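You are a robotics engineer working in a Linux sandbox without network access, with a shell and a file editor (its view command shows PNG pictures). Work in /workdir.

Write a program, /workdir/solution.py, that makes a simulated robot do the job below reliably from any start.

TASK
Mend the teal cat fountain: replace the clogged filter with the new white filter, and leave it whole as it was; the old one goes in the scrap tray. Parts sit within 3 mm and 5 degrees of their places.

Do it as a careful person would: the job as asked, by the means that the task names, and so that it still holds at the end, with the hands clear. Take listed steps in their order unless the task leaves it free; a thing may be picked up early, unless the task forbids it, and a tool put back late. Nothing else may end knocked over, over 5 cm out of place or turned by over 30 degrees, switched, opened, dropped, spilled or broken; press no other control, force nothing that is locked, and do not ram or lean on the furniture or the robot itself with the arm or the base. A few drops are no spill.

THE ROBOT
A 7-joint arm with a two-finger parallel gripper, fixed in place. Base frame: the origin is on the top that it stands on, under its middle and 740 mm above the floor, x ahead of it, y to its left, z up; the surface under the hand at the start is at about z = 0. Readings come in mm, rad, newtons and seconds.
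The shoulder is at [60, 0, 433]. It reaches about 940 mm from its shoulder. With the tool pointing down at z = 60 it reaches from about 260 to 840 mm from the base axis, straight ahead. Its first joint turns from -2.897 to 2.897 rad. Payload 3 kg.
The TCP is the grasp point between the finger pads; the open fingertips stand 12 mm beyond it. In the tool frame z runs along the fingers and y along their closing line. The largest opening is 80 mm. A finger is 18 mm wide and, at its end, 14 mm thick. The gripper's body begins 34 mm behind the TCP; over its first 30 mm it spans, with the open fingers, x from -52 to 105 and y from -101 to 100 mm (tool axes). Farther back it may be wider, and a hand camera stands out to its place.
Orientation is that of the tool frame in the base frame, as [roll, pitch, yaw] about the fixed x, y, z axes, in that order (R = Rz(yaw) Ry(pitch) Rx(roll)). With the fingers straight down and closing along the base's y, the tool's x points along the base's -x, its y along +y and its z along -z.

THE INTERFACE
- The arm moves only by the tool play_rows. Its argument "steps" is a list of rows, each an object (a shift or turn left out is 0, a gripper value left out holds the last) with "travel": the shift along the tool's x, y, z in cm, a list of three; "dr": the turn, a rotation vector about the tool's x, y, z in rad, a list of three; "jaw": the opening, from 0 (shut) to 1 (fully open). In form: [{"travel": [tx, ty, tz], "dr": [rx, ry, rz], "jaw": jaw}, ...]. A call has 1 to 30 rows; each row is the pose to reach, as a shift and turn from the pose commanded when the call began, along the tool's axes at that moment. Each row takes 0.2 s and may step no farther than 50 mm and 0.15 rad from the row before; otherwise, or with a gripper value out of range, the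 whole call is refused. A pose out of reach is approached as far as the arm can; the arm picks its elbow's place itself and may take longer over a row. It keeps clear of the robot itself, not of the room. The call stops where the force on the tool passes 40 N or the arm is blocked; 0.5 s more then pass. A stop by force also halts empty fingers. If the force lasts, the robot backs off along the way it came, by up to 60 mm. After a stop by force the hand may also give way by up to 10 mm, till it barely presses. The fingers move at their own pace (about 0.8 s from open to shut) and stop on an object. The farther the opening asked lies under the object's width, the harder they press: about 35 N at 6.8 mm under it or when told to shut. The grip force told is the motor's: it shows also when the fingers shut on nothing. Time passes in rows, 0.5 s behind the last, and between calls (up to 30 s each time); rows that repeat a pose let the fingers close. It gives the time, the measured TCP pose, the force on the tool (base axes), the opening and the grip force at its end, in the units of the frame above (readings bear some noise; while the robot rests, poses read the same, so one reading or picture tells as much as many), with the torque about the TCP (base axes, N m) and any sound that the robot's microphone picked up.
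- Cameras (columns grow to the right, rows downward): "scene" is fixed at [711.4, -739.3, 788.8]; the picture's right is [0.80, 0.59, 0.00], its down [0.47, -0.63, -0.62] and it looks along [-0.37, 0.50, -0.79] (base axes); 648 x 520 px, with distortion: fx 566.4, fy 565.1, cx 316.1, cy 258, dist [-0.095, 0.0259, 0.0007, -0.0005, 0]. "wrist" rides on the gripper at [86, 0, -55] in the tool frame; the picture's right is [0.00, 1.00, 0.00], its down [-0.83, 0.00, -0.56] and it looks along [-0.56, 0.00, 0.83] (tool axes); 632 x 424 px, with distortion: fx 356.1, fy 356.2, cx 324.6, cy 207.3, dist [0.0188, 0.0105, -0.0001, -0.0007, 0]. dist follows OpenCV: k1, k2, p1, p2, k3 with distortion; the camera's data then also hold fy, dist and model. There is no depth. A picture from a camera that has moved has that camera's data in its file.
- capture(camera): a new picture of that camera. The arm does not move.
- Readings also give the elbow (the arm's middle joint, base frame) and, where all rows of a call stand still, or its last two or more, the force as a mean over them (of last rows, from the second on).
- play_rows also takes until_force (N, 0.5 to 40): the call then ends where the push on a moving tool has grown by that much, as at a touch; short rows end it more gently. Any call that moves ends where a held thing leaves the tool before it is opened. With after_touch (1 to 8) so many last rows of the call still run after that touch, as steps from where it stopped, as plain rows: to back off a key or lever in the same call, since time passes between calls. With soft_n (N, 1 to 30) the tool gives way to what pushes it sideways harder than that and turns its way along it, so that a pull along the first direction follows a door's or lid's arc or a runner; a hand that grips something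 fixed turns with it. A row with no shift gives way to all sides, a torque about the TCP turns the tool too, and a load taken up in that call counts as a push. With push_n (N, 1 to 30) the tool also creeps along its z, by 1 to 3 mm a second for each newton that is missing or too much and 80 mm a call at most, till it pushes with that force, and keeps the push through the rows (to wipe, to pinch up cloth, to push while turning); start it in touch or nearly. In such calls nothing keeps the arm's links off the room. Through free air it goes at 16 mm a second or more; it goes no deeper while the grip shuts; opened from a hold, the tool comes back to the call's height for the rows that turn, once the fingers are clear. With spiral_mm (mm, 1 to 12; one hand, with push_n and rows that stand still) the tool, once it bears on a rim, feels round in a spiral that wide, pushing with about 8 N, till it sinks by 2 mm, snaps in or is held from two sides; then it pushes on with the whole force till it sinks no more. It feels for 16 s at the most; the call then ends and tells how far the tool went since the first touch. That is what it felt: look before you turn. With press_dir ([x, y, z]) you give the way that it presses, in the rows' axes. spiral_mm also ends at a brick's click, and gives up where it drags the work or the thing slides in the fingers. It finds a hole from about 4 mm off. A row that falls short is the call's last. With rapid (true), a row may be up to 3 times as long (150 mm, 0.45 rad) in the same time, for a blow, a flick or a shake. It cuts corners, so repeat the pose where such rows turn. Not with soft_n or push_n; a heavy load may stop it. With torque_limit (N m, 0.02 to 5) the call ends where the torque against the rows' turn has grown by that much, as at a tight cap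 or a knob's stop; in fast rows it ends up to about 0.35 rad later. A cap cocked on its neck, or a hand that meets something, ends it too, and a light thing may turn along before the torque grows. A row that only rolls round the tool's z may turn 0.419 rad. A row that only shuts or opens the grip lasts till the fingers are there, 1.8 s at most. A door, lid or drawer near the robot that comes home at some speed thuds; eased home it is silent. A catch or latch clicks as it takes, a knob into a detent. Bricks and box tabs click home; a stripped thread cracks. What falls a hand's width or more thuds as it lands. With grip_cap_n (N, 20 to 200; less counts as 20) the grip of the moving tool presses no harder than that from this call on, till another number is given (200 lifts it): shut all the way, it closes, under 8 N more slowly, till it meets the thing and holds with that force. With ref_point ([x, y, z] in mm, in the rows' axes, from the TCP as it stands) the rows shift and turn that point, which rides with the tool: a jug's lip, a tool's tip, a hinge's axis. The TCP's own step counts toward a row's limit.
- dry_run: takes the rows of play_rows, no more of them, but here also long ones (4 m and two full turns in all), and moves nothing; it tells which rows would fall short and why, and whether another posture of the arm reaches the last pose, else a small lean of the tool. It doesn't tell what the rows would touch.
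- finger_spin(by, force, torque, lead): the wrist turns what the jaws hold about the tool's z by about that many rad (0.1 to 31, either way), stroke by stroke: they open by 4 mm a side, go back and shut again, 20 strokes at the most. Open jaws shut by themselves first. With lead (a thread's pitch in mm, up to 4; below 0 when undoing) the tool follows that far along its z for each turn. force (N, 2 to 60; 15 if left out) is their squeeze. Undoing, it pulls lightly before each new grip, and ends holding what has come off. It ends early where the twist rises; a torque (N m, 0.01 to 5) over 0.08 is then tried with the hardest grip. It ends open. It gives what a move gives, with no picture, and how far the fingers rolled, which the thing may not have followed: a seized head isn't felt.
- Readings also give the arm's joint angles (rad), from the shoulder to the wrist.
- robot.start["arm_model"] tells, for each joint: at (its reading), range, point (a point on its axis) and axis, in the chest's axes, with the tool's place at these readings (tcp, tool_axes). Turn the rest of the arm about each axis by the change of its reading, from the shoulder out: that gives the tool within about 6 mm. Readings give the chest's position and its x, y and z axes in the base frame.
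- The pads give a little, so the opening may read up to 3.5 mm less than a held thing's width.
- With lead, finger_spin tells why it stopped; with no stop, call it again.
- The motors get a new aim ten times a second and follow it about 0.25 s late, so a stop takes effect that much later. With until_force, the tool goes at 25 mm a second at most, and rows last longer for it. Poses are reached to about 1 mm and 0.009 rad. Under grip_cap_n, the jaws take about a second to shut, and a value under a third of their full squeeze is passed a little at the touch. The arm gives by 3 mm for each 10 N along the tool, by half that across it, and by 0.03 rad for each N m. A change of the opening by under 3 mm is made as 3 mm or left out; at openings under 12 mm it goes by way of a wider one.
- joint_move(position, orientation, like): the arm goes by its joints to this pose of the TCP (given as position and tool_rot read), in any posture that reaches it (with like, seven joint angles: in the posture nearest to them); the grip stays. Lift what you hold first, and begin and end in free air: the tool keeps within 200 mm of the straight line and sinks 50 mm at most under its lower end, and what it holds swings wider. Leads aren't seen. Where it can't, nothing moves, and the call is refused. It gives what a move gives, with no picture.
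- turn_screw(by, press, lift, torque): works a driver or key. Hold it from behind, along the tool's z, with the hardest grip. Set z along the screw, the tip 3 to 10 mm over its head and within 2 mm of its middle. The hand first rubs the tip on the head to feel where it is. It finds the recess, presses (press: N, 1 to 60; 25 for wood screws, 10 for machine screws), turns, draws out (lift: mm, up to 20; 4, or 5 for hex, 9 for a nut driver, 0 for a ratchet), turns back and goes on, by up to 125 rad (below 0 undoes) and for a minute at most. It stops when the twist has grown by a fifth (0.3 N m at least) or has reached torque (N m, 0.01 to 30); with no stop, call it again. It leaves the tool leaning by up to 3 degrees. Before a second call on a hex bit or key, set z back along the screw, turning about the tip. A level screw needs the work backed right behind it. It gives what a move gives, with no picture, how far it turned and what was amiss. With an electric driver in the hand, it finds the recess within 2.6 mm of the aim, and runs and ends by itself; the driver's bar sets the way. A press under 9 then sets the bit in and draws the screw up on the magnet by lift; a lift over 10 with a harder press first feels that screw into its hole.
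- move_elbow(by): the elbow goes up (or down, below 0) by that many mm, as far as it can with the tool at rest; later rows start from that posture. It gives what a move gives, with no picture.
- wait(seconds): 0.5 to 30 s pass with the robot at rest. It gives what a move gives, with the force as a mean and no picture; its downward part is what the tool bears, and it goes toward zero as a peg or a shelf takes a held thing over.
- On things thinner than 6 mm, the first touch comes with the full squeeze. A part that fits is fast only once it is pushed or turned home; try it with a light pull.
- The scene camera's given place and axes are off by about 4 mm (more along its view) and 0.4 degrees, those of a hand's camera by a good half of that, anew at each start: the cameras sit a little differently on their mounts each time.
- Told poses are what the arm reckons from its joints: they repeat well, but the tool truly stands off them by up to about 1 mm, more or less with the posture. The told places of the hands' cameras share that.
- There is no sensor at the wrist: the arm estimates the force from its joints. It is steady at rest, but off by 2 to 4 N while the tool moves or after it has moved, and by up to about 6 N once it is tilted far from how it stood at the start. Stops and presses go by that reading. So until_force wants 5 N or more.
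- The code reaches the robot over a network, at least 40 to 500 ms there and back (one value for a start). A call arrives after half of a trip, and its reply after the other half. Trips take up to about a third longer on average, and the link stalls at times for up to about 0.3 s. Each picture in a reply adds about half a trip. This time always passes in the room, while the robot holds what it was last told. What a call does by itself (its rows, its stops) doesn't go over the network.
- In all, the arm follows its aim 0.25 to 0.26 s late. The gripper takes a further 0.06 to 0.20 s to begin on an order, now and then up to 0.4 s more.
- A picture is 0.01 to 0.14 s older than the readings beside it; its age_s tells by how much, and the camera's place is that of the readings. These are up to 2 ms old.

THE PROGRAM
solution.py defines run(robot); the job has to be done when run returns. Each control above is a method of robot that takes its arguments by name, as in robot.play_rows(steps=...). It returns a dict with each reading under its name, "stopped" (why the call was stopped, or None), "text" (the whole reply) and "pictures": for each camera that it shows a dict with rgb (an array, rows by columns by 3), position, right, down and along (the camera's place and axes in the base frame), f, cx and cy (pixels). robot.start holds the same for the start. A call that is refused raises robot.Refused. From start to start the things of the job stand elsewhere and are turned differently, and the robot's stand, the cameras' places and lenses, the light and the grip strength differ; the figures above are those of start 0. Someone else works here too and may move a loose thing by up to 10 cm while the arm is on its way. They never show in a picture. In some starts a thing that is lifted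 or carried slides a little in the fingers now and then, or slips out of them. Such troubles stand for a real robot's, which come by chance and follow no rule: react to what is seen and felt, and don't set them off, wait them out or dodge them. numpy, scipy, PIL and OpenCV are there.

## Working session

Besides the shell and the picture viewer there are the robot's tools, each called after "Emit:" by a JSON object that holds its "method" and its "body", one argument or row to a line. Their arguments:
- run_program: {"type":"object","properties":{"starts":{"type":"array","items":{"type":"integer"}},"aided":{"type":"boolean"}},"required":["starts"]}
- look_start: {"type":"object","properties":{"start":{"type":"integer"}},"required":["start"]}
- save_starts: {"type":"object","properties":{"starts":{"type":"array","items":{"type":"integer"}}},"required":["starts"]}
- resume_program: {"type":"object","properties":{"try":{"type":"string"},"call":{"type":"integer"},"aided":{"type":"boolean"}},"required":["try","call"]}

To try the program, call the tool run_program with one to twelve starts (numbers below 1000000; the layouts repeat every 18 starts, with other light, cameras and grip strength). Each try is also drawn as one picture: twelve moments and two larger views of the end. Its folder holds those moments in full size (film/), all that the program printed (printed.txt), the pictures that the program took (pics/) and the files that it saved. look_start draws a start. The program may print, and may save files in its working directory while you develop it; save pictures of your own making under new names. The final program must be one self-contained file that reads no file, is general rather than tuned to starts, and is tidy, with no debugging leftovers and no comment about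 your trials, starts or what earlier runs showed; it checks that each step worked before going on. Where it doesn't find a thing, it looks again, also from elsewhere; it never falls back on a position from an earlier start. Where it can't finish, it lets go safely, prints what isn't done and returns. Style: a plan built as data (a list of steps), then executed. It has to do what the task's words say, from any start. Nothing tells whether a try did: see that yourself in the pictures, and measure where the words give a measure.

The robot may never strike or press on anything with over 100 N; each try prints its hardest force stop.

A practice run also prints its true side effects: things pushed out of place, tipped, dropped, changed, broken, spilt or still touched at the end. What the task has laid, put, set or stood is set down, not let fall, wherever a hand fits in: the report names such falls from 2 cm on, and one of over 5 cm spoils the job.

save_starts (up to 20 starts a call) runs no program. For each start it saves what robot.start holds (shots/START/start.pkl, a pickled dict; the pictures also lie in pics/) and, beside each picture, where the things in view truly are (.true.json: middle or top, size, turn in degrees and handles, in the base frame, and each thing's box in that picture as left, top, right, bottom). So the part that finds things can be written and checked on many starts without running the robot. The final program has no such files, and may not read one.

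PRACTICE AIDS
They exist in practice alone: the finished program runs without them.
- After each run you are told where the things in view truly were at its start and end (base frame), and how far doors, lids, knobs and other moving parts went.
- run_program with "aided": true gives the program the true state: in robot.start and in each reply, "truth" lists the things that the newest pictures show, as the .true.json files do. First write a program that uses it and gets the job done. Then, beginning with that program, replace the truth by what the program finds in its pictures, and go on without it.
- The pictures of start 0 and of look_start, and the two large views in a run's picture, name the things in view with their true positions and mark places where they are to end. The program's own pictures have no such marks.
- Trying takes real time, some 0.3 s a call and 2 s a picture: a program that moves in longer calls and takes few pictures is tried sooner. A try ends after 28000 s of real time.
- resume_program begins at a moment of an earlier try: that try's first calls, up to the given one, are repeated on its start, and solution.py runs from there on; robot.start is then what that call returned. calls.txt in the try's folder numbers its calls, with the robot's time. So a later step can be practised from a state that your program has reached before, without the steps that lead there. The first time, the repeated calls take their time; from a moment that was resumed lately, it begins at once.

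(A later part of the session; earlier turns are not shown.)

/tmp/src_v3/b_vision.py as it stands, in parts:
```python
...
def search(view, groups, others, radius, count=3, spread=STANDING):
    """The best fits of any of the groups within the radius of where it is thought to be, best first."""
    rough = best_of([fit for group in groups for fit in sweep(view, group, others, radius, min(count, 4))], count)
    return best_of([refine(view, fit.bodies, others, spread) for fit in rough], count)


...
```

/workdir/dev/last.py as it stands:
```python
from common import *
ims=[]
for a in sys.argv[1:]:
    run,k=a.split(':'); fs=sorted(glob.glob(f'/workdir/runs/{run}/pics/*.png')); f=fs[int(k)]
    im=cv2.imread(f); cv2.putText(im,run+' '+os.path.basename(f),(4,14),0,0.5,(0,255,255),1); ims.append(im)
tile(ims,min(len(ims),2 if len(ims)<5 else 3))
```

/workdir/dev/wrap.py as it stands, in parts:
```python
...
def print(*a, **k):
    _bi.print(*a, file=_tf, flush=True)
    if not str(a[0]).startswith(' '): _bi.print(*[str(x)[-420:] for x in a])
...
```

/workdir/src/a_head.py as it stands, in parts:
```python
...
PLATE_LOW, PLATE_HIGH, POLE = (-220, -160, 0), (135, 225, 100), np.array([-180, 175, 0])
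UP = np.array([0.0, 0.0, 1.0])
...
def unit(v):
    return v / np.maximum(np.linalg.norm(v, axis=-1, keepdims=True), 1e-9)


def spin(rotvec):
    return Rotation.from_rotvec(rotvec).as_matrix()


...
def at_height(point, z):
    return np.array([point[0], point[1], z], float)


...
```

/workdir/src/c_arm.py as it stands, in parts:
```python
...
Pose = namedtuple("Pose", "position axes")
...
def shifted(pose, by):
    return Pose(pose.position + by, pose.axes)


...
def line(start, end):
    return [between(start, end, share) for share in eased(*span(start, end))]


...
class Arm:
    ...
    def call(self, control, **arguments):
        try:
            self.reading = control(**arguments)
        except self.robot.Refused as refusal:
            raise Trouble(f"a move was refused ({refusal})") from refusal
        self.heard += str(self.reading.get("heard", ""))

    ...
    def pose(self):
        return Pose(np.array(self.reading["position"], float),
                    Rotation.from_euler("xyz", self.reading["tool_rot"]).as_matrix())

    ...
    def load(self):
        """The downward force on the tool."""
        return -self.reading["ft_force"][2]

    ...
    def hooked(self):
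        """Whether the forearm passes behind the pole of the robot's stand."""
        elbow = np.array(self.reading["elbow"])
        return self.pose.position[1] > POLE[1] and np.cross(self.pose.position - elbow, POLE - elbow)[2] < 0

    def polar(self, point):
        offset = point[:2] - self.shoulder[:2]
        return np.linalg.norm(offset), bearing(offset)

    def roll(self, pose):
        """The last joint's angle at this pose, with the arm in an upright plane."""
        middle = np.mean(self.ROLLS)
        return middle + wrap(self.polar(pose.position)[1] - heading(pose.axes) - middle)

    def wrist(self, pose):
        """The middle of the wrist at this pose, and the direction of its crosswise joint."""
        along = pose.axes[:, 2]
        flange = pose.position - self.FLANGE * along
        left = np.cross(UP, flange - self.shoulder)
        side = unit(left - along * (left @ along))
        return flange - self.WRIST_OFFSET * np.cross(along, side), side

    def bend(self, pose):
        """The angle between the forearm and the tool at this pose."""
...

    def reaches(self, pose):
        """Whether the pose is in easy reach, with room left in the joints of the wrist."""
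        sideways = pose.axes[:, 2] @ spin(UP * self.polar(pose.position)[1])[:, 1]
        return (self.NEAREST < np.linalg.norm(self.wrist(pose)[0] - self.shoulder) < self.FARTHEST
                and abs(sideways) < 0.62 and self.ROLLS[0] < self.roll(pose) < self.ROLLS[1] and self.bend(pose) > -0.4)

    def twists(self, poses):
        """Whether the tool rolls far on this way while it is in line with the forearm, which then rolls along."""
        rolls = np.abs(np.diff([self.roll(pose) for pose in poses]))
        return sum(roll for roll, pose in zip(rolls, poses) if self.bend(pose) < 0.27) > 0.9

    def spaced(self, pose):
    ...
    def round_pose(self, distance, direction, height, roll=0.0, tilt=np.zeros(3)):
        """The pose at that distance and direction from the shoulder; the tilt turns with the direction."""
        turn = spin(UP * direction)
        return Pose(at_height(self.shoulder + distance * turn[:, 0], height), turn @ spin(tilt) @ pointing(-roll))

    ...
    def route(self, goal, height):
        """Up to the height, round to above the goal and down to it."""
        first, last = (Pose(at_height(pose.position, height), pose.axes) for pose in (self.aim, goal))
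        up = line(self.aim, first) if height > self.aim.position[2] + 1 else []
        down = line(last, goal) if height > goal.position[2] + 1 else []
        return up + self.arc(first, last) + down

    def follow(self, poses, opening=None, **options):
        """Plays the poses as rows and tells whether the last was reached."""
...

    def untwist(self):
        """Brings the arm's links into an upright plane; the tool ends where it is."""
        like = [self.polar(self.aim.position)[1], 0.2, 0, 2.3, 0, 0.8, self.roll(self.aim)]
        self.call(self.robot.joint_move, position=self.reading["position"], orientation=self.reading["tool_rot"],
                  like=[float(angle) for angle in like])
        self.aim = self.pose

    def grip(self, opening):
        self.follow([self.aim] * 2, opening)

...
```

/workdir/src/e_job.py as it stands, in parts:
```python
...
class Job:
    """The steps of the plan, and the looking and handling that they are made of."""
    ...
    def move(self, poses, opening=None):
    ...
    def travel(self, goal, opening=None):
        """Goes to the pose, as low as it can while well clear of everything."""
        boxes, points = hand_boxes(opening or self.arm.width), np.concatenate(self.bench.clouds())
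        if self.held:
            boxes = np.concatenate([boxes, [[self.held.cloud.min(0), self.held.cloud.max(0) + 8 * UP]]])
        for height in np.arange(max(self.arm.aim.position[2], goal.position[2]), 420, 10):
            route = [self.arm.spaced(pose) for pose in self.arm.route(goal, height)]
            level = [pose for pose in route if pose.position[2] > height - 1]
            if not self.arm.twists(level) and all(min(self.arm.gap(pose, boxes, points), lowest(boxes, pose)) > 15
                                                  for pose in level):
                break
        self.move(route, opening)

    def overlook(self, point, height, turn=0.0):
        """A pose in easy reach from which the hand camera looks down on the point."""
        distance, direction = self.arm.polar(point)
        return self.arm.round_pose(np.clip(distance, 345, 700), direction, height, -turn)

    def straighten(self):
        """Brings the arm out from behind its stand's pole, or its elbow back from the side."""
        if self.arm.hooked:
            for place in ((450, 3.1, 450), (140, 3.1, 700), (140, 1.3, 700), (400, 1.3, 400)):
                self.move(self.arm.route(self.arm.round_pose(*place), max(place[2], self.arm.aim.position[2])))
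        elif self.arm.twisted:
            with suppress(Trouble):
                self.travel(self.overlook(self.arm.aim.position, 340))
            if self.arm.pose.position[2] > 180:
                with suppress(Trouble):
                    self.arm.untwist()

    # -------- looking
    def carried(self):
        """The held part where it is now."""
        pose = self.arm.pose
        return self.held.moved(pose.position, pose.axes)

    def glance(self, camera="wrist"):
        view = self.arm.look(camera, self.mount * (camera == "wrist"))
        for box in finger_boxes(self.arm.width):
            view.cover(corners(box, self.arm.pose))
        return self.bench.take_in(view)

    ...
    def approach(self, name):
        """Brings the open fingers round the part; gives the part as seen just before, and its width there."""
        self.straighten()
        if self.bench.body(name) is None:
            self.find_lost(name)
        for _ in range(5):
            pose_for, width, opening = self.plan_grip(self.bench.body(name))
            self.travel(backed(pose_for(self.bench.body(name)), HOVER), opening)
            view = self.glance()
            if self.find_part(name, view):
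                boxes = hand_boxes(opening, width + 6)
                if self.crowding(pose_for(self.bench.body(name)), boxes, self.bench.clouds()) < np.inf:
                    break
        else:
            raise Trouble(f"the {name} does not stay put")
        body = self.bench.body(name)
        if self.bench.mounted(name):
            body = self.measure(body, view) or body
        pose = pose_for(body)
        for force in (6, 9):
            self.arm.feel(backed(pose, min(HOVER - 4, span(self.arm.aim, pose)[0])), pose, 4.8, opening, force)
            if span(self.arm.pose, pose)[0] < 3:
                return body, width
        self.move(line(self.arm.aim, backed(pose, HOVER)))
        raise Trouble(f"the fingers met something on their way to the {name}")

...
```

View /workdir/runs/032_start37/film.png

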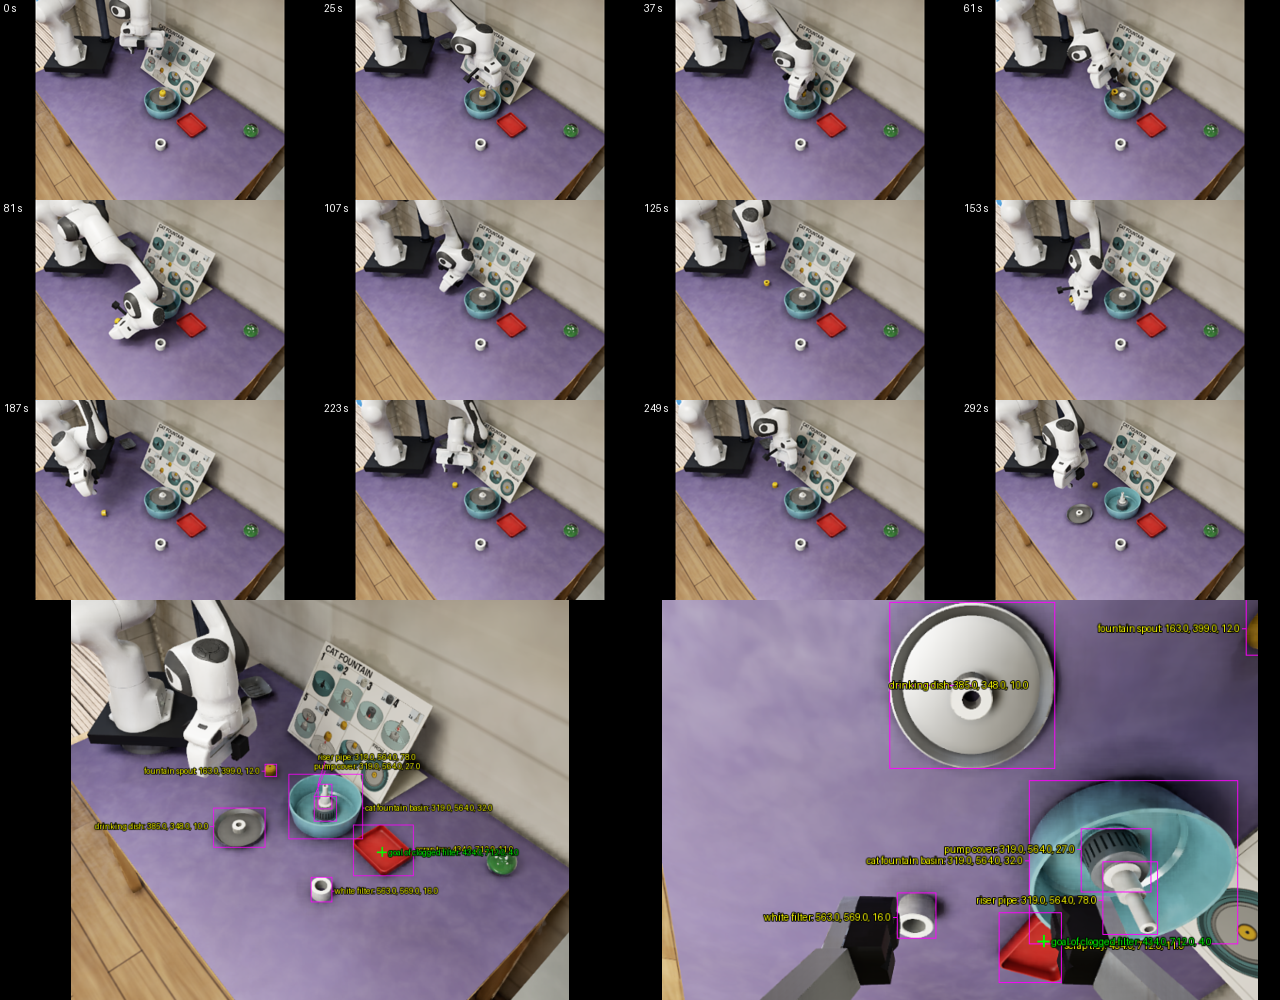

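```bash
cd /workdir && cat > dev/jumps.py <<'E'
import sys,re
for run in sys.argv[1:]:
    print('==',run)
    L=[re.sub(r' F \[.*?\]','',l)[:175] for l in open(f'/workdir/runs/{run}/trace.txt') if ' q [' in l]
    Q=[[float(x) for x in re.search(r' q \[([^\]]*)\]',l).group(1).split()] for l in L]
    show=set()
    for i in range(1,len(L)):
        if (max(abs(Q[i][4]),abs(Q[i][2]))>1.15 and max(abs(Q[i][4]-Q[i-1][4]),abs(Q[i][2]-Q[i-1][2]))>0.3) or 'joint_move' in L[i] or 'out of reach' in L[i]: show|={i-1,i}
    for i in sorted(show): print(L[i].rstrip())
E
python dev/jumps.py 032_start{40,45,38,41,27,25}
```

```text
== 032_start40
  #159 t400  n22  p [292.4, 329.9, 229.9] rot [-3.14, -0.0, 2.8] q [ 0.6 -0.   0.3  2.7  0.   0.4  1.3] w 79.5
  #161 t435  n10  p [263.6, 340.0, 149.6] rot [3.14, 0.4, 2.77] q [-0.9 -0.5  2.2  2.7  0.2  0.2  1.5] w 54.6
  #167 t445  n6  p [280.3, 333.0, 113.0] rot [3.14, 0.4, 2.77] q [-1.1 -0.6  2.4  2.7  0.2  0.1  1.5] w 30.7
  #168 t450  n16  p [409.7, 252.1, 47.5] rot [-3.14, -0.18, 2.77] q [-1.9 -0.8  2.6  2.3  1.2  0.6  0. ] w 30.7
  #174 t464  n22  p [364.5, 313.5, 450.5] rot [3.13, -0.16, 3.03] q [-0.4 -0.6  1.   2.3  0.6  1.4  0.4] w 44.6
  #175 t471  n22  p [-156.2, 386.6, 451.8] rot [3.1, -0.06, -1.46] q [ 2.4 -0.3 -0.3  2.3 -0.   1.1  0.4] w 44.6  {'out of reach, approached as far as the arm can': "row 17 (r
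== 032_start45
  #97 t240  n6  p [618.2, 159.4, 35.5] rot [3.14, 0.0, -1.83] q [-0.2  0.9  0.4  1.9 -0.8  0.4 -0.5] w 45.6
  #98 t244  n17  p [352.4, -0.9, 115.3] rot [3.14, 0.0, -1.82] q [-0.3  0.3 -0.   2.8 -1.4 -0.  -0.3] w 45.6
  #100 t250  n22 {'until_force': 6} p [352.7, -2.0, 62.5] rot [3.14, 0.0, -1.83] q [-0.4  0.6  0.1  2.6 -2.   0.1  0.3] w 45.6
  #102 t254  n2  p [352.7, -2.2, 34.4] rot [3.14, 0.0, -1.83] q [-0.5  0.7  0.2  2.5 -2.1  0.1  0.4] w 59.7
  #103 t256  n3  p [352.7, -2.0, 84.5] rot [3.14, 0.0, -1.83] q [-0.3  0.5  0.   2.7 -1.8  0.   0.2] w 59.7
  #105 t259  n22  p [364.2, -2.3, 250.4] rot [-3.13, 0.0, -1.83] q [ 0.9  0.2 -1.   2.5 -2.9 -0.6  1.5] w 59.7  {'out of reach, approached as far as the arm can': 'row 7 (row
  #106 t263 joint_move n0  p [364.0, -2.1, 250.5] rot [-3.13, 0.01, -1.83] q [ 0.5 -0.4 -0.7  3.  -0.5  0.5 -1. ] w 59.7
  #114 t278  n6  p [767.4, -35.8, 35.7] rot [-3.14, -0.0, -3.14] q [ 0.3  1.2 -0.5  1.3  0.7  0.8 -0.4] w 56.7
  #115 t282  n20  p [351.9, -2.3, 115.0] rot [3.14, -0.0, -3.14] q [ 0.4  0.3 -0.1  2.8  1.4  0.  -1.1] w 56.7
  #117 t288  n22 {'until_force': 6} p [351.9, -1.9, 62.9] rot [3.14, -0.01, -3.14] q [ 0.5  0.6 -0.1  2.6  1.9  0.1 -1.6] w 56.7
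  #122 t298  n3  p [351.9, -1.6, 84.5] rot [-3.14, -0.0, -3.14] q [ 0.4  0.5 -0.1  2.7  1.8  0.1 -1.4] w 70.5
  #124 t303  n14  p [405.1, -2.3, 340.5] rot [3.14, 0.0, 3.14] q [ 2.   1.1 -2.   2.7  1.   1.3 -0.8] w 70.5
  #125 t309 joint_move n0  p [405.6, -2.4, 340.6] rot [3.14, 0.0, 3.14] q [-0.  -0.5  0.   2.8  0.   0.8  0. ] w 70.5
== 032_start38
  #117 t234  n19  p [266.0, 335.2, 229.4] rot [3.14, 0.0, 2.86] q [ 0.4 -0.   0.6  2.8  0.1  0.4  1.3] w 79.9
  #119 t269  n15  p [239.4, 349.6, 97.4] rot [-3.14, 0.4, 2.6] q [-1.  -0.7  2.4  2.6  0.3  0.2  1.7] w 79.9
  #125 t277  n6  p [256.7, 339.4, 61.3] rot [-3.14, 0.4, 2.6] q [-1.2 -0.8  2.6  2.6  0.4  0.1  1.7] w 56.6
  #126 t281  n18  p [455.6, 468.7, 54.1] rot [3.14, -0.32, 2.6] q [-1.8 -1.   2.5  1.7  1.2  0.9  0.6] w 56.6
  #130 t287  n3  p [469.3, 460.4, 76.9] rot [3.14, -0.32, 2.6] q [-1.7 -1.   2.4  1.7  1.2  1.   0.6] w 70.6
  #132 t293  n22  p [468.6, 461.0, 340.3] rot [3.05, -0.08, -2.82] q [-1.4 -0.5  2.1  1.9  0.6  1.1  0.1] w 70.6
  #133 t295  n9  p [469.5, 460.5, 340.0] rot [3.14, 0.0, -2.3] q [-1.4 -0.5  2.2  1.9  0.5  1.  -0.3] w 70.6
  #134 t300 joint_move n0  p [469.5, 460.4, 340.1] rot [3.14, -0.0, -2.3] q [ 0.9  0.3 -0.   1.9  0.   0.9 -0. ] w 70.6
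== 032_start41
  #60 t126  n8  p [464.1, 83.0, 230.4] rot [3.14, -0.0, -2.94] q [ 0.5  0.  -0.3  2.7  0.   0.4 -0. ] w 79.6
  #62 t163  n22  p [441.5, 109.8, 95.4] rot [3.14, 0.4, 2.38] q [ 1.6  0.9 -0.8  2.5  1.7  0.2  0.1] w 79.6
  #69 t173  n6  p [455.2, 94.0, 61.7] rot [-3.14, 0.4, 2.38] q [ 1.5  1.  -0.7  2.4  1.8  0.2 -0. ] w 56.4
  #70 t178  n21  p [551.9, -179.7, 54.1] rot [3.14, -0.25, 2.38] q [ 0.5  1.1 -0.9  1.9  1.2  1.  -0.3] w 56.4
  #115 t266  n3  p [423.4, 127.6, 84.9] rot [3.14, -0.0, 2.97] q [ 1.2  0.7 -0.6  2.5  1.4  0.4 -0.5] w 59.2
  #117 t271  n18  p [423.5, 128.4, 340.2] rot [-3.14, -0.0, -2.8] q [ 2.5  0.6 -2.2  2.7  0.6  0.9 -0.5] w 59.2
  #118 t275 joint_move n0  p [423.5, 128.2, 340.9] rot [-3.14, 0.0, -2.8] q [ 0.3 -0.4  0.   2.7  0.   0.8 -0. ] w 59.2
== 032_start27
  #9 t36  n20  p [355.9, -1.1, 160.8] rot [3.14, 0.0, 3.14] q [ 0.8  0.1 -0.7  3.   0.5  0.1 -0.4] w 54.9
  #11 t40  n12 {'until_force': 6} p [352.9, -1.1, 110.2] rot [3.14, 0.0, 3.14] q [ 0.2  0.4  0.1  2.8  1.4 -0.  -1.1] w 54.9
  #22 t61  n15  p [352.2, -1.3, 141.4] rot [3.14, -0.0, 3.14] q [ 0.5  0.2 -0.2  2.9  0.9  0.1 -0.7] w 56.7
  #24 t65  n11 {'until_force': 6} p [351.9, -1.0, 90.7] rot [3.14, -0.0, 3.14] q [ 0.1  0.5  0.2  2.7  1.8 -0.1 -1.5] w 56.7
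  #50 t116  n19  p [351.6, -2.4, 139.1] rot [3.14, 0.0, -3.14] q [ 0.4  0.2 -0.1  2.9  0.9  0.  -0.7] w 37.8
  #52 t120  n11 {'until_force': 6} p [351.8, -2.5, 88.7] rot [3.14, 0.0, -3.14] q [ 0.1  0.5  0.1  2.7  1.9 -0.1 -1.6] w 37.8
  #71 t159  n22  p [385.1, -204.3, 204.6] rot [-3.14, -0.0, -1.84] q [ 0.6  0.1 -1.1  2.8  0.2  0.3 -2. ] w 56.7
  #72 t161  n8  p [384.3, -203.9, 54.4] rot [3.14, 0.0, -1.84] q [-0.1  0.6 -0.2  2.5  1.3  0.1 -2.9] w 56.7
  #78 t174  n22  p [363.8, -1.7, 197.1] rot [-3.14, 0.0, 3.14] q [ 0.6 -0.2 -0.7  3.  -0.4  0.3  0.3] w 70.8
  #79 t176  n5  p [352.5, -1.8, 87.3] rot [3.14, 0.0, -3.14] q [ 0.3  0.5  0.   2.7  1.8  0.  -1.5] w 70.8
  #81 t183  n11 {'until_force': 6} p [352.1, -1.4, 37.6] rot [3.14, 0.0, 3.14] q [ 0.5  0.7 -0.2  2.5  2.1  0.1 -1.8] w 70.8
== 032_start25
  #1 t2  n2  p [-251.9, 499.6, 350.5] rot [-3.14, 0.0, -3.14] q [ 0.2 -0.9  1.6  1.9  1.   1.3  1.5] w 80.1
  #2 t7  n22  p [-385.9, 272.0, 450.0] rot [3.14, 0.0, -1.66] q [ 1.  -0.7  1.3  2.1  0.7  1.4  0.6] w 80.1
```

```bash
cd /workdir && grep -n "DROP dish" -A60 runs/032_start39/trace.txt | cut -c1-200 | grep -v "r90 .*0\.[0-4].*\]" | head -40; PYTHONPATH=$PYTHONPATH:dev python dev/last.py 032_start39:-1 032_start39:-2 032_start39:-3 032_start39:-4
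```

```text
74:DROP dish [157.8 542.8 133.3] fountain [143.  520.5   0. ]
75-  #30 t64  n2  p [158.1, 543.0, 148.6] rot [3.14, 0.0, -1.71] q [ 1.   0.6  0.4  2.2 -0.4  0.5  0.3] F [-0.1 -0.8 -0.8] w 45.5  
76-  #31 t66  n3  p [158.1, 543.0, 148.6] rot [3.14, 0.0, -1.71] q [ 1.   0.6  0.4  2.2 -0.4  0.5  0.3] F [-0.1 -0.8 -0.8] w 45.5  
77-  #32 t67  n2  p [158.1, 543.0, 148.5] rot [3.14, 0.0, -1.71] q [ 1.   0.6  0.4  2.2 -0.4  0.5  0.3] F [ 0.  -0.9 -0.7] w 0.0  
78-While trying to take off the dish: the dish slipped out of the fingers.
79-  #33 t69  n6  p [158.1, 542.9, 229.8] rot [3.14, 0.0, -1.75] q [ 0.9  0.4  0.5  2.2 -0.3  0.6  0.2] F [-0.1  1.2 -0.9] w 80.1  
80-  #34 pic wrist
81-    search n1 r276 dish [113.5 544.6   3.1] tilt 3.6 head 13 col 0.27 [0.2, 0.19, 0.18] 0.8s
82-    search n10 r6 dish [140.7 516.8  99.1] tilt 1.8 head 106 col 0.48 [0.2, 0.2, 0.2] 0.3s
95-While trying to take off the dish: the hand cannot get at the dish.
96-  #35 t103  n16  p [135.6, 493.8, 230.0] rot [3.14, 0.0, -3.02] q [ 1.1  0.2  0.3  2.4 -0.2  0.5  1.4] F [1.2 1.  0. ] w 80.1  
97-  #36 pic wrist
98-    search n1 r276 dish [154.  510.4   1.6] tilt 0.7 head 27 col 0.15 [0.24, 0.12, 0.1] 1.0s
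99-    search n10 r6 dish [137.2 517.6  92.3] tilt 1.4 head 16 col 0.38 [0.16, 0.16, 0.16] 0.4s
112-  #37 t137  n16  p [135.6, 494.0, 230.1] rot [-3.14, -0.0, -1.72] q [ 0.9  0.2  0.5  2.4 -0.2  0.6  0.2] F [0.4 0.9 0. ] w 80.1  
113-  #38 pic wrist
114-    search n1 r276 dish [149.2 502.8   0.8] tilt 2.3 head 116 col 0.11 [0.23, 0.15, 0.13] 0.8s
115-    search n10 r6 dish [141.5 515.3  86.9] tilt 0.1 head 138 col 0.46 [0.17, 0.17, 0.17] 0.3s
128-  #39 t170  n16  p [135.6, 493.7, 229.8] rot [3.14, -0.0, -0.43] q [ 0.6  0.3  0.7  2.4 -0.4  0.6 -1. ] F [-1.   2.6  0.6] w 80.1  
129-  #40 pic wrist
130-    search n1 r276 dish [101.8 491.8   1.2] tilt 5.1 head -115 col 0.19 [0.16, 0.15, 0.08] 1.0s
131-    search n10 r6 dish [141.9 516.   89. ] tilt 3.2 head 178 col 0.51 [0.17, 0.17, 0.17] 0.3s
```

View /workdir/pics/a.png

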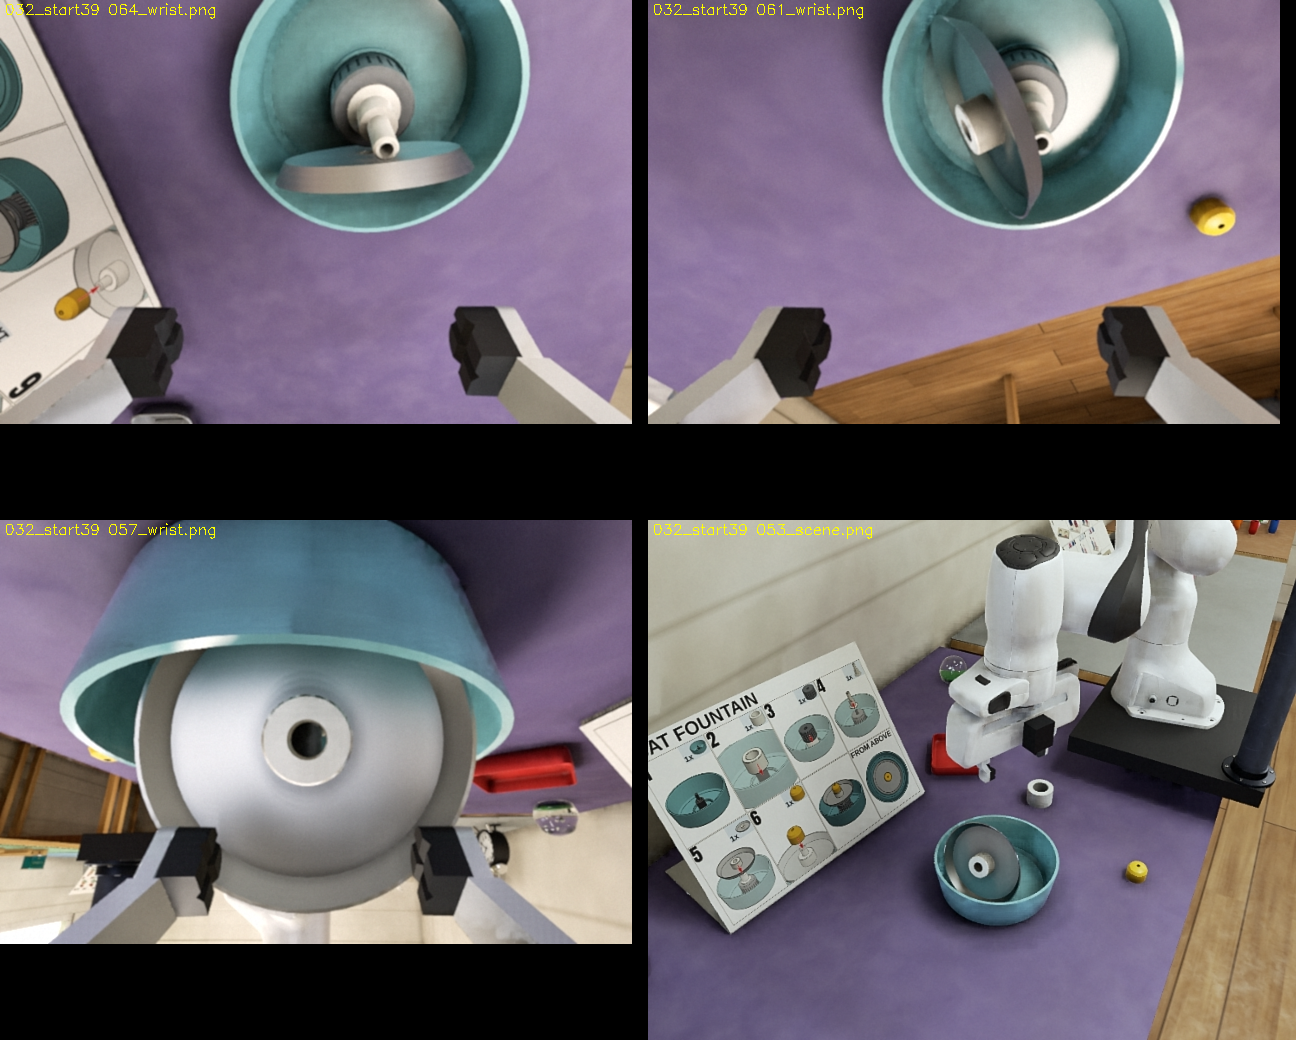

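```bash
cd /workdir && sed -n '82,400p' runs/032_start39/trace.txt | cut -c1-200 | grep -v "search .*\[0\.[0-3][0-9]*," | head -60; grep -n "#17[2-6]" runs/032_start40/trace.txt | cut -c1-400
```

```text
    search n258 r90 dish [161.6 558.   71.9] tilt 115.9 head -96 col 0.98 [0.42, 0.41, 0.4] 49.3s
    search n258 r90 dish [165.7 548.7  91.5] tilt 115.6 head -96 col 0.91 [0.41, 0.4, 0.39] 61.0s
    search n258 r90 dish [140.1 511.3  69.4] tilt 169.0 head -52 col 0.66 [0.4, 0.39, 0.35] 82.0s
    search n258 r90 dish [133.1 490.7 134.8] tilt 156.2 head 50 col 0.40 [0.45, 0.41, 0.39] 104.4s
While trying to take off the dish: the hand cannot get at the dish.
  #35 t103  n16  p [135.6, 493.8, 230.0] rot [3.14, 0.0, -3.02] q [ 1.1  0.2  0.3  2.4 -0.2  0.5  1.4] F [1.2 1.  0. ] w 80.1  
  #36 pic wrist
  #37 t137  n16  p [135.6, 494.0, 230.1] rot [-3.14, -0.0, -1.72] q [ 0.9  0.2  0.5  2.4 -0.2  0.6  0.2] F [0.4 0.9 0. ] w 80.1  
  #38 pic wrist
    search n258 r90 dish [159.  594.2  52.5] tilt 51.6 head 78 col 0.30 [0.43, 0.35, 0.34] 52.1s
    search n258 r90 dish [156.5 583.9  65.2] tilt 51.4 head 78 col 0.44 [0.4, 0.38, 0.36] 60.8s
    search n258 r90 dish [147.  473.6 111.4] tilt 143.8 head 88 col 0.43 [0.4, 0.37, 0.35] 81.2s
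  #39 t170  n16  p [135.6, 493.7, 229.8] rot [3.14, -0.0, -0.43] q [ 0.6  0.3  0.7  2.4 -0.4  0.6 -1. ] F [-1.   2.6  0.6] w 80.1  
  #40 pic wrist
    search n258 r90 dish [180.6 536.5  83.5] tilt 65.3 head 84 col 0.75 [0.4, 0.39, 0.37] 68.9s
    search n258 r90 dish [171.2 506.4 118.4] tilt 163.6 head 138 col 0.52 [0.42, 0.4, 0.37] 122.8s
  #41 pic scene
    search n1 r600 dish [182.9 499.9   2.3] tilt 5.3 head 151 col 0.17 [0.6, 0.46, 0.29] 0.9s
    search n1 r90 dish [173.  517.9  26.3] tilt 8.4 head 162 col 0.61 [0.51, 0.41, 0.37] 0.1s
    search n1 r90 dish [165.3 534.3  45.8] tilt 7.7 head 174 col 0.70 [0.4, 0.39, 0.37] 0.1s
    search n1 r90 dish [162.3 545.5  60.5] tilt 10.2 head 178 col 0.69 [0.45, 0.41, 0.4] 0.1s
    search n1 r90 dish [156.7 558.   75.4] tilt 10.5 head -173 col 0.67 [0.43, 0.41, 0.33] 0.1s
    search n1 r90 dish [145.5 568.7  94.4] tilt 6.1 head 159 col 0.73 [0.44, 0.42, 0.37] 0.1s
    search n258 r90 dish [154.4 535.4  68.1] tilt 70.9 head 84 col 0.77 [0.69, 0.69, 0.67] 11.4s
    plan_grip dish [154.4 535.4  68.1] tilt 70.9 head 84 {'height': 16.0, 'back': 3.0, 'slant': 0.4, 'yaw': -1.67, 'lean': 0.2} 0.1s
  #42 t219  n22  p [156.2, 569.5, 230.0] rot [3.01, 0.52, 1.21] q [ 0.8  0.9  0.9  1.6 -0.6  1.5 -2.6] F [ 1.2  0.8 -0.7] w 56.9  
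  #43 t222  n13  p [158.7, 580.2, 117.2] rot [3.14, 0.6, 1.47] q [ 0.9  1.1  0.8  1.4 -0.7  1.5 -2.8] F [1.  2.5 2. ] w 56.9  
  #44 pic wrist
    search n2 r20 dish [154.8 568.   73.7] tilt 109.0 head -96 col 0.94 [0.49, 0.49, 0.41] 0.3s
While trying to take off the dish: the hand cannot get at the dish.
  #45 t228  n22  p [155.8, 567.2, 230.2] rot [2.92, 0.09, 0.3] q [ 0.7  0.6  0.8  1.9 -0.5  1.1 -1.7] F [ 0.3  1.8 -1.7] w 80.1  
  #46 t232  n13  p [154.0, 559.2, 230.3] rot [3.14, 0.0, -0.44] q [ 0.7  0.5  0.7  2.1 -0.4  0.7 -1. ] F [ 0.5  3.5 -0.3] w 80.1  
  #47 pic wrist
    search n258 r90 dish [186.6 515.6  94.9] tilt 89.5 head 83 col 0.76 [0.4, 0.36, 0.33] 70.2s
    search n258 r90 dish [176.3 541.2 117.9] tilt 152.9 head -141 col 0.45 [0.45, 0.39, 0.37] 103.5s
    search n258 r90 dish [181.4 512.7 134.4] tilt 158.1 head 146 col 0.42 [0.46, 0.45, 0.43] 115.6s
While trying to take off the dish: the hand cannot get at the dish.
  #48 t266  n17  p [178.6, 514.5, 230.1] rot [3.14, 0.0, -1.8] q [ 0.9  0.3  0.4  2.3 -0.2  0.6  0.2] F [ 0.8  2.3 -1.8] w 80.1  
  #49 pic wrist
    search n258 r90 dish [167.  488.2 116.2] tilt 152.7 head 127 col 0.43 [0.44, 0.37, 0.36] 96.9s
    search n258 r90 dish [146.2 481.6 134.7] tilt 162.3 head 91 col 0.44 [0.42, 0.41, 0.41] 113.3s
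While trying to take off the dish: the hand cannot get at the dish.
  #50 t297  n2  p [178.6, 514.5, 230.0] rot [3.14, 0.0, -1.79] q [ 0.9  0.3  0.4  2.3 -0.2  0.6  0.2] F [ 0.6  2.3 -1.7] w 80.1  
Not done: take off the dish; take off the riser pipe; take off the pump cover; put the clogged filter in the scrap tray; fit the white filter; fit the pump cover; fit the riser pipe; fit the dish; fit
302:  #172 t457  n3  p [417.2, 249.1, 72.4] rot [-3.14, -0.18, 2.77] q [-1.7 -0.8  2.4  2.3  1.3  0.7  0. ] F [ 0.2 -0.3  0.1] w 44.6  
303:  #173 pic wrist
305:  #174 t464  n22  p [364.5, 313.5, 450.5] rot [3.13, -0.16, 3.03] q [-0.4 -0.6  1.   2.3  0.6  1.4  0.4] F [ 0.7 -0.3  1.3] w 44.6  
306:  #175 t471  n22  p [-156.2, 386.6, 451.8] rot [3.1, -0.06, -1.46] q [ 2.4 -0.3 -0.3  2.3 -0.   1.1  0.4] F [ 0.5 -1.4 -0.1] w 44.6  {'out of reach, approached as far as the arm can': "row 17 (row 17: the arm would meet the robot's body; short by 40.0 mm and 0.122 rad)"}
```

```bash
cd /workdir && cat > dev/slips.py <<'E'
import glob,re
n=0
for f in sorted(glob.glob('/workdir/runs/*/trace.txt')):
    L=open(f).read().split('\n'); picks=sum('plan_grip' in l for l in L)
    if picks>3: n+=1
    for i,l in enumerate(L):
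        if 'slipped out' in l and not any('DROP' in x for x in L[max(0,i-5):i]):
            prev=[re.sub(r' rot .*? w',' w',x)[:130] for x in L[max(0,i-6):i] if x.startswith('  #') and ' pic ' not in x][-2:]
            nxt=[x.strip()[:90] for x in L[i:i+60] if 'plan_grip' in x][:1]
            print(f[14:26],l[16:60]); print('   ',*prev,*nxt,sep='\n      ')
print(n)
E
python dev/slips.py | grep -v '^ *$'
```

```text
019_start30/ ',): the dish slipped out of the fingers
        #26 t65  n2  p [452.9, 85.0, 91.0] w 33.8  
        #27 t66  n4  p [452.7, 84.3, 149.2] w 24.1 stopped in row 4: the held thing left the tool; the commanded pose is now the measure
022_start16/ take off the riser pipe: the riser pipe slip
        #40 t88  n6  p [259.0, 449.9, 97.6] w 13.3  {'heard': 'pop'}
        #41 t91  n22  p [384.8, 464.5, 136.1] w 0.0 stopped in row 10: the held thing left the tool; the commanded pose is now the measu
      plan_grip riser pipe [319.1 460.5   6.4] tilt 0.4 head 120 {'height': 42.0, 'rise': 0.0, '
023_start22/ take off the dish: the dish slipped out of t
        #28 t60  n6  p [238.0, 351.2, 98.6] w 33.5  
        #29 t62  n20  p [241.6, 353.7, 149.2] w 4.2 stopped in row 4: the held thing left the tool; the commanded pose is now the measur
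      plan_grip dish [237.8 351.   74.9] tilt 0.3 head -27 {'height': 16.0, 'rise': 0.0, 'slant'
023_start22/ fit the dish: the dish slipped out of the fi
        #163 t331  n6  p [504.4, 372.5, 23.7] w 33.0  
        #164 t333  n18  p [504.4, 372.5, 149.2] w 0.0 stopped in row 6: the held thing left the tool; the commanded pose is now the meas
      plan_grip dish [504.9 373.    0. ] tilt 0.0 head 0 {'height': 16.0, 'rise': 0.0, 'slant': 
023_start22/ fit the dish: the dish slipped out of the fi
        #173 t348  n6  p [505.3, 373.2, 23.9] w 32.5  
        #174 t349  n18  p [504.9, 372.7, 132.4] w 0.0 stopped in row 4: the held thing left the tool; the commanded pose is now the meas
      plan_grip dish [506.9 371.6   0. ] tilt 0.0 head 0 {'height': 16.0, 'rise': 0.0, 'slant': 
031_start24/ take off the pump cover: the pump cover slip
        #78 t191  n6  p [401.3, 284.6, 36.9] w 56.3  
        #79 t192  n22  p [400.2, 285.0, 122.7] w 15.1 stopped in row 4: the held thing left the tool; the commanded pose is now the meas
      plan_grip pump cover [398.9 280.3   0. ] tilt 0.0 head 0 {'height': 29.0, 'back': 0.0, 'sl
44
```

```bash
cd /workdir && python - <<'E'
def sub(f,a,b,n=1):
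    s=open(f).read(); assert s.count(a)==n,(f,a,s.count(a)); open(f,'w').write(s.replace(a,b))
A='src/c_arm.py'; J='src/e_job.py'; H='src/a_head.py'
sub(A,'''        elbow = np.array(self.reading["elbow"])
        return self.pose.position[1] > POLE[1] and np.cross(self.pose.position - elbow, POLE - elbow)[2] < 0
''','''        elbow, tool = np.array(self.reading["elbow"]), self.pose.position
        return elbow[1] < POLE[1] < tool[1] and np.cross(tool - elbow, POLE - elbow)[2] < 0
''')
sub(A,'''    def reaches(self, pose):
        """Whether the pose is in easy reach, with room left in the joints of the wrist."""
        sideways = pose.axes[:, 2] @ spin(UP * self.polar(pose.position)[1])[:, 1]
        return (self.NEAREST < np.linalg.norm(self.wrist(pose)[0] - self.shoulder) < self.FARTHEST
                and abs(sideways) < 0.62 and self.ROLLS[0] < self.roll(pose) < self.ROLLS[1] and self.bend(pose) > -0.4)

    def twists(self, poses):
        """Whether the tool rolls far on this way while it is in line with the forearm, which then rolls along."""
        rolls = np.abs(np.diff([self.roll(pose) for pose in poses]))
        return sum(roll for roll, pose in zip(rolls, poses) if self.bend(pose) < 0.27) > 0.9
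''','''    def wrings(self, pose):
        """Whether the tool leans so far to the side that the forearm has to roll over."""
        sideways = pose.axes[:, 2] @ spin(UP * self.polar(pose.position)[1])[:, 1]
        return abs(sideways) > np.clip(0.12 + 1.2 * self.bend(pose), 0.12, 0.62)

    def reaches(self, pose):
        """Whether the pose is in easy reach, with room left in the joints of the wrist."""
        return (self.NEAREST < np.linalg.norm(self.wrist(pose)[0] - self.shoulder) < self.FARTHEST
                and self.ROLLS[0] < self.roll(pose) < self.ROLLS[1] and self.bend(pose) > -0.4 and not self.wrings(pose))

    def twists(self, poses):
        """Whether the forearm would roll far on this way; it rolls along with a tool that is in line with it."""
        rolls = np.abs(np.diff([self.roll(pose) for pose in poses]))
        along = sum(roll for roll, pose in zip(rolls, poses) if self.bend(pose) < 0.27)
        return along > 0.9 or any(map(self.wrings, poses[1:]))
''')
sub(A,'''    def untwist(self):
        """Brings the arm's links into an upright plane; the tool ends where it is."""
        like = [self.polar(self.aim.position)[1], 0.2, 0, 2.3, 0, 0.8, self.roll(self.aim)]
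        self.call(self.robot.joint_move, position=self.reading["position"], orientation=self.reading["tool_rot"],
                  like=[float(angle) for angle in like])
''','''    def untwist(self, goal):
        """Goes to the goal by the joints, so that the arm's links end in an upright plane."""
        like = np.array([self.polar(goal.position)[1], 0.2, 0, 2.3, 0, 0.8, self.roll(goal)])
        self.call(self.robot.joint_move, position=goal.position.tolist(), like=like.tolist(),
                  orientation=Rotation.from_matrix(goal.axes).as_euler("xyz").tolist())
''')
sub(J,'''        for height in np.arange(max(self.arm.aim.position[2], goal.position[2]), 420, 10):
''','''        least = max(self.arm.aim.position[2], goal.position[2])
        for height in np.arange(least, max(least + 1, 420), 10):
''')
sub(J,'''    def straighten(self):
        """Brings the arm out from behind its stand's pole, or its elbow back from the side."""
        if self.arm.hooked:
            for place in ((450, 3.1, 450), (140, 3.1, 700), (140, 1.3, 700), (400, 1.3, 400)):
                self.move(self.arm.route(self.arm.round_pose(*place), max(place[2], self.arm.aim.position[2])))
        elif self.arm.twisted:
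            with suppress(Trouble):
                self.travel(self.overlook(self.arm.aim.position, 340))
            if self.arm.pose.position[2] > 180:
                with suppress(Trouble):
                    self.arm.untwist()
''','''    def unhook(self):
        """Brings the arm out from behind its stand's pole, by drawing it in and swinging it round."""
        for place in ((450, 3.1, 450), (140, 3.1, 700), (140, 1.3, 700), (400, 1.3, 400)):
            self.move(self.arm.route(self.arm.round_pose(*place), max(place[2], self.arm.aim.position[2])))

    def straighten(self):
        """Sets a twisted arm straight, high over the table."""
        if self.arm.twisted:
            goal = self.overlook(self.arm.aim.position, 340)
            with suppress(Trouble):
                self.travel(goal)
            with suppress(Trouble):
                self.arm.untwist(goal)
''')
sub(J,'''        self.straighten()
        self.bench.fountain = [''','''        if self.arm.hooked:
            self.unhook()
        self.straighten()
        self.bench.fountain = [''')
E
cat > dev/x7.py <<'E'

# ---- how a dropped part comes to rest
import os as _os, sys as _sys
_CASES = {'dish': [5, 8, 11, 14, 18, 24, 32, 40, 50, 62, 78, 100]}
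_move = Job.move
class _End(Exception): pass
def _case(robot):
    key = int(np.asarray(robot.start['pictures']['scene']['rgb'])[::7, ::7].sum())
    return _KEYS.get(key, key % 12)
def _dropping(self, poses, opening=None):
    if self.held and self.held.name == 'dish' and _sys._getframe(1).f_code.co_name == 'travel':
        r = _CASES['dish'][_n[0]]; c = self.bench.fountain[0].foot
        top = max(p.position[2] for p in poses)
        d = unit(at_height(poses[-1].position - c, 0))
        up = Pose(at_height(self.arm.aim.position, top), self.arm.aim.axes)
        _move(self, line(self.arm.aim, up) + line(up, shifted(up, d * r)))
        print('DROP', r, self.carried().foot, 'fountain', c)
        self.arm.grip(min(80, self.arm.width + 12)); self.arm.follow([self.arm.aim] * 3); self.held = None
        for turn in (0, 1.3, -1.3):
            self.travel(self.overlook(c, 230, turn), 80); self.glance()
        self.glance('scene')
        t = [t for t in self.arm.reading['truth'] if 'dish' in t['name']]
        print('REST', t and (np.round(np.hypot(*(np.array(t[0]['centre']) - c)[:2])), t[0]['centre'][2], t[0]['tilt'], t[0]['foot_top_z']))
        q = self.arm.reading['joint angles']
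        self.arm.call(self.arm.robot.move_elbow, by=100)
        print('ELBOW', np.round(q, 2).tolist(), np.round(self.arm.reading['joint angles'], 2).tolist(), self.arm.pose.position - self.arm.aim.position)
        raise _End
    return _move(self, poses, opening)
Job.move = _dropping
_n = [0]
_carry = carry_out
def carry_out(job, steps):
    try: return _carry(job, steps)
    except _End: return []
_run2 = run
def run(robot):
    _n[0] = _case(robot); print(' CWD', _os.getcwd(), _n)
    _run2(robot)
E
cat > dev/keys.py <<'E'
import sys,pickle,numpy as np
print('_KEYS =',{int(np.asarray(pickle.load(open(f'/workdir/shots/{s}/start.pkl','rb'))['pictures']['scene']['rgb'])[::7,::7].sum()):i for i,s in enumerate(sys.argv[1:])})
E
./build.sh dev x7.py; python dev/keys.py 27 9 2 3 4 5 6 8 10 11 12 13 >> solution.py; tail -1 solution.py; python - <<'E'
import pickle
log=pickle.load(open('/workdir/runs/032_start39/log.pkl','rb'))
print([t for t in log[-2][2]['truth'] if 'dish' in t['name']])
E
```

```text
1588 solution.py
_KEYS = {2739753: 0, 2928582: 1, 3066001: 2, 2698764: 3, 3119772: 4, 3318665: 5, 3129661: 6, 2331955: 7, 3601826: 8, 3370193: 9, 2748959: 10, 3092450: 11}
[{'name': 'drinking dish', 'centre': [152.0, 551.0, 68.0], 'size': [129.0, 129.0, 20.0], 'yaw': -30.0, 'tilt': 70, 'foot_top_z': [-21.0, 157.0]}]
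```

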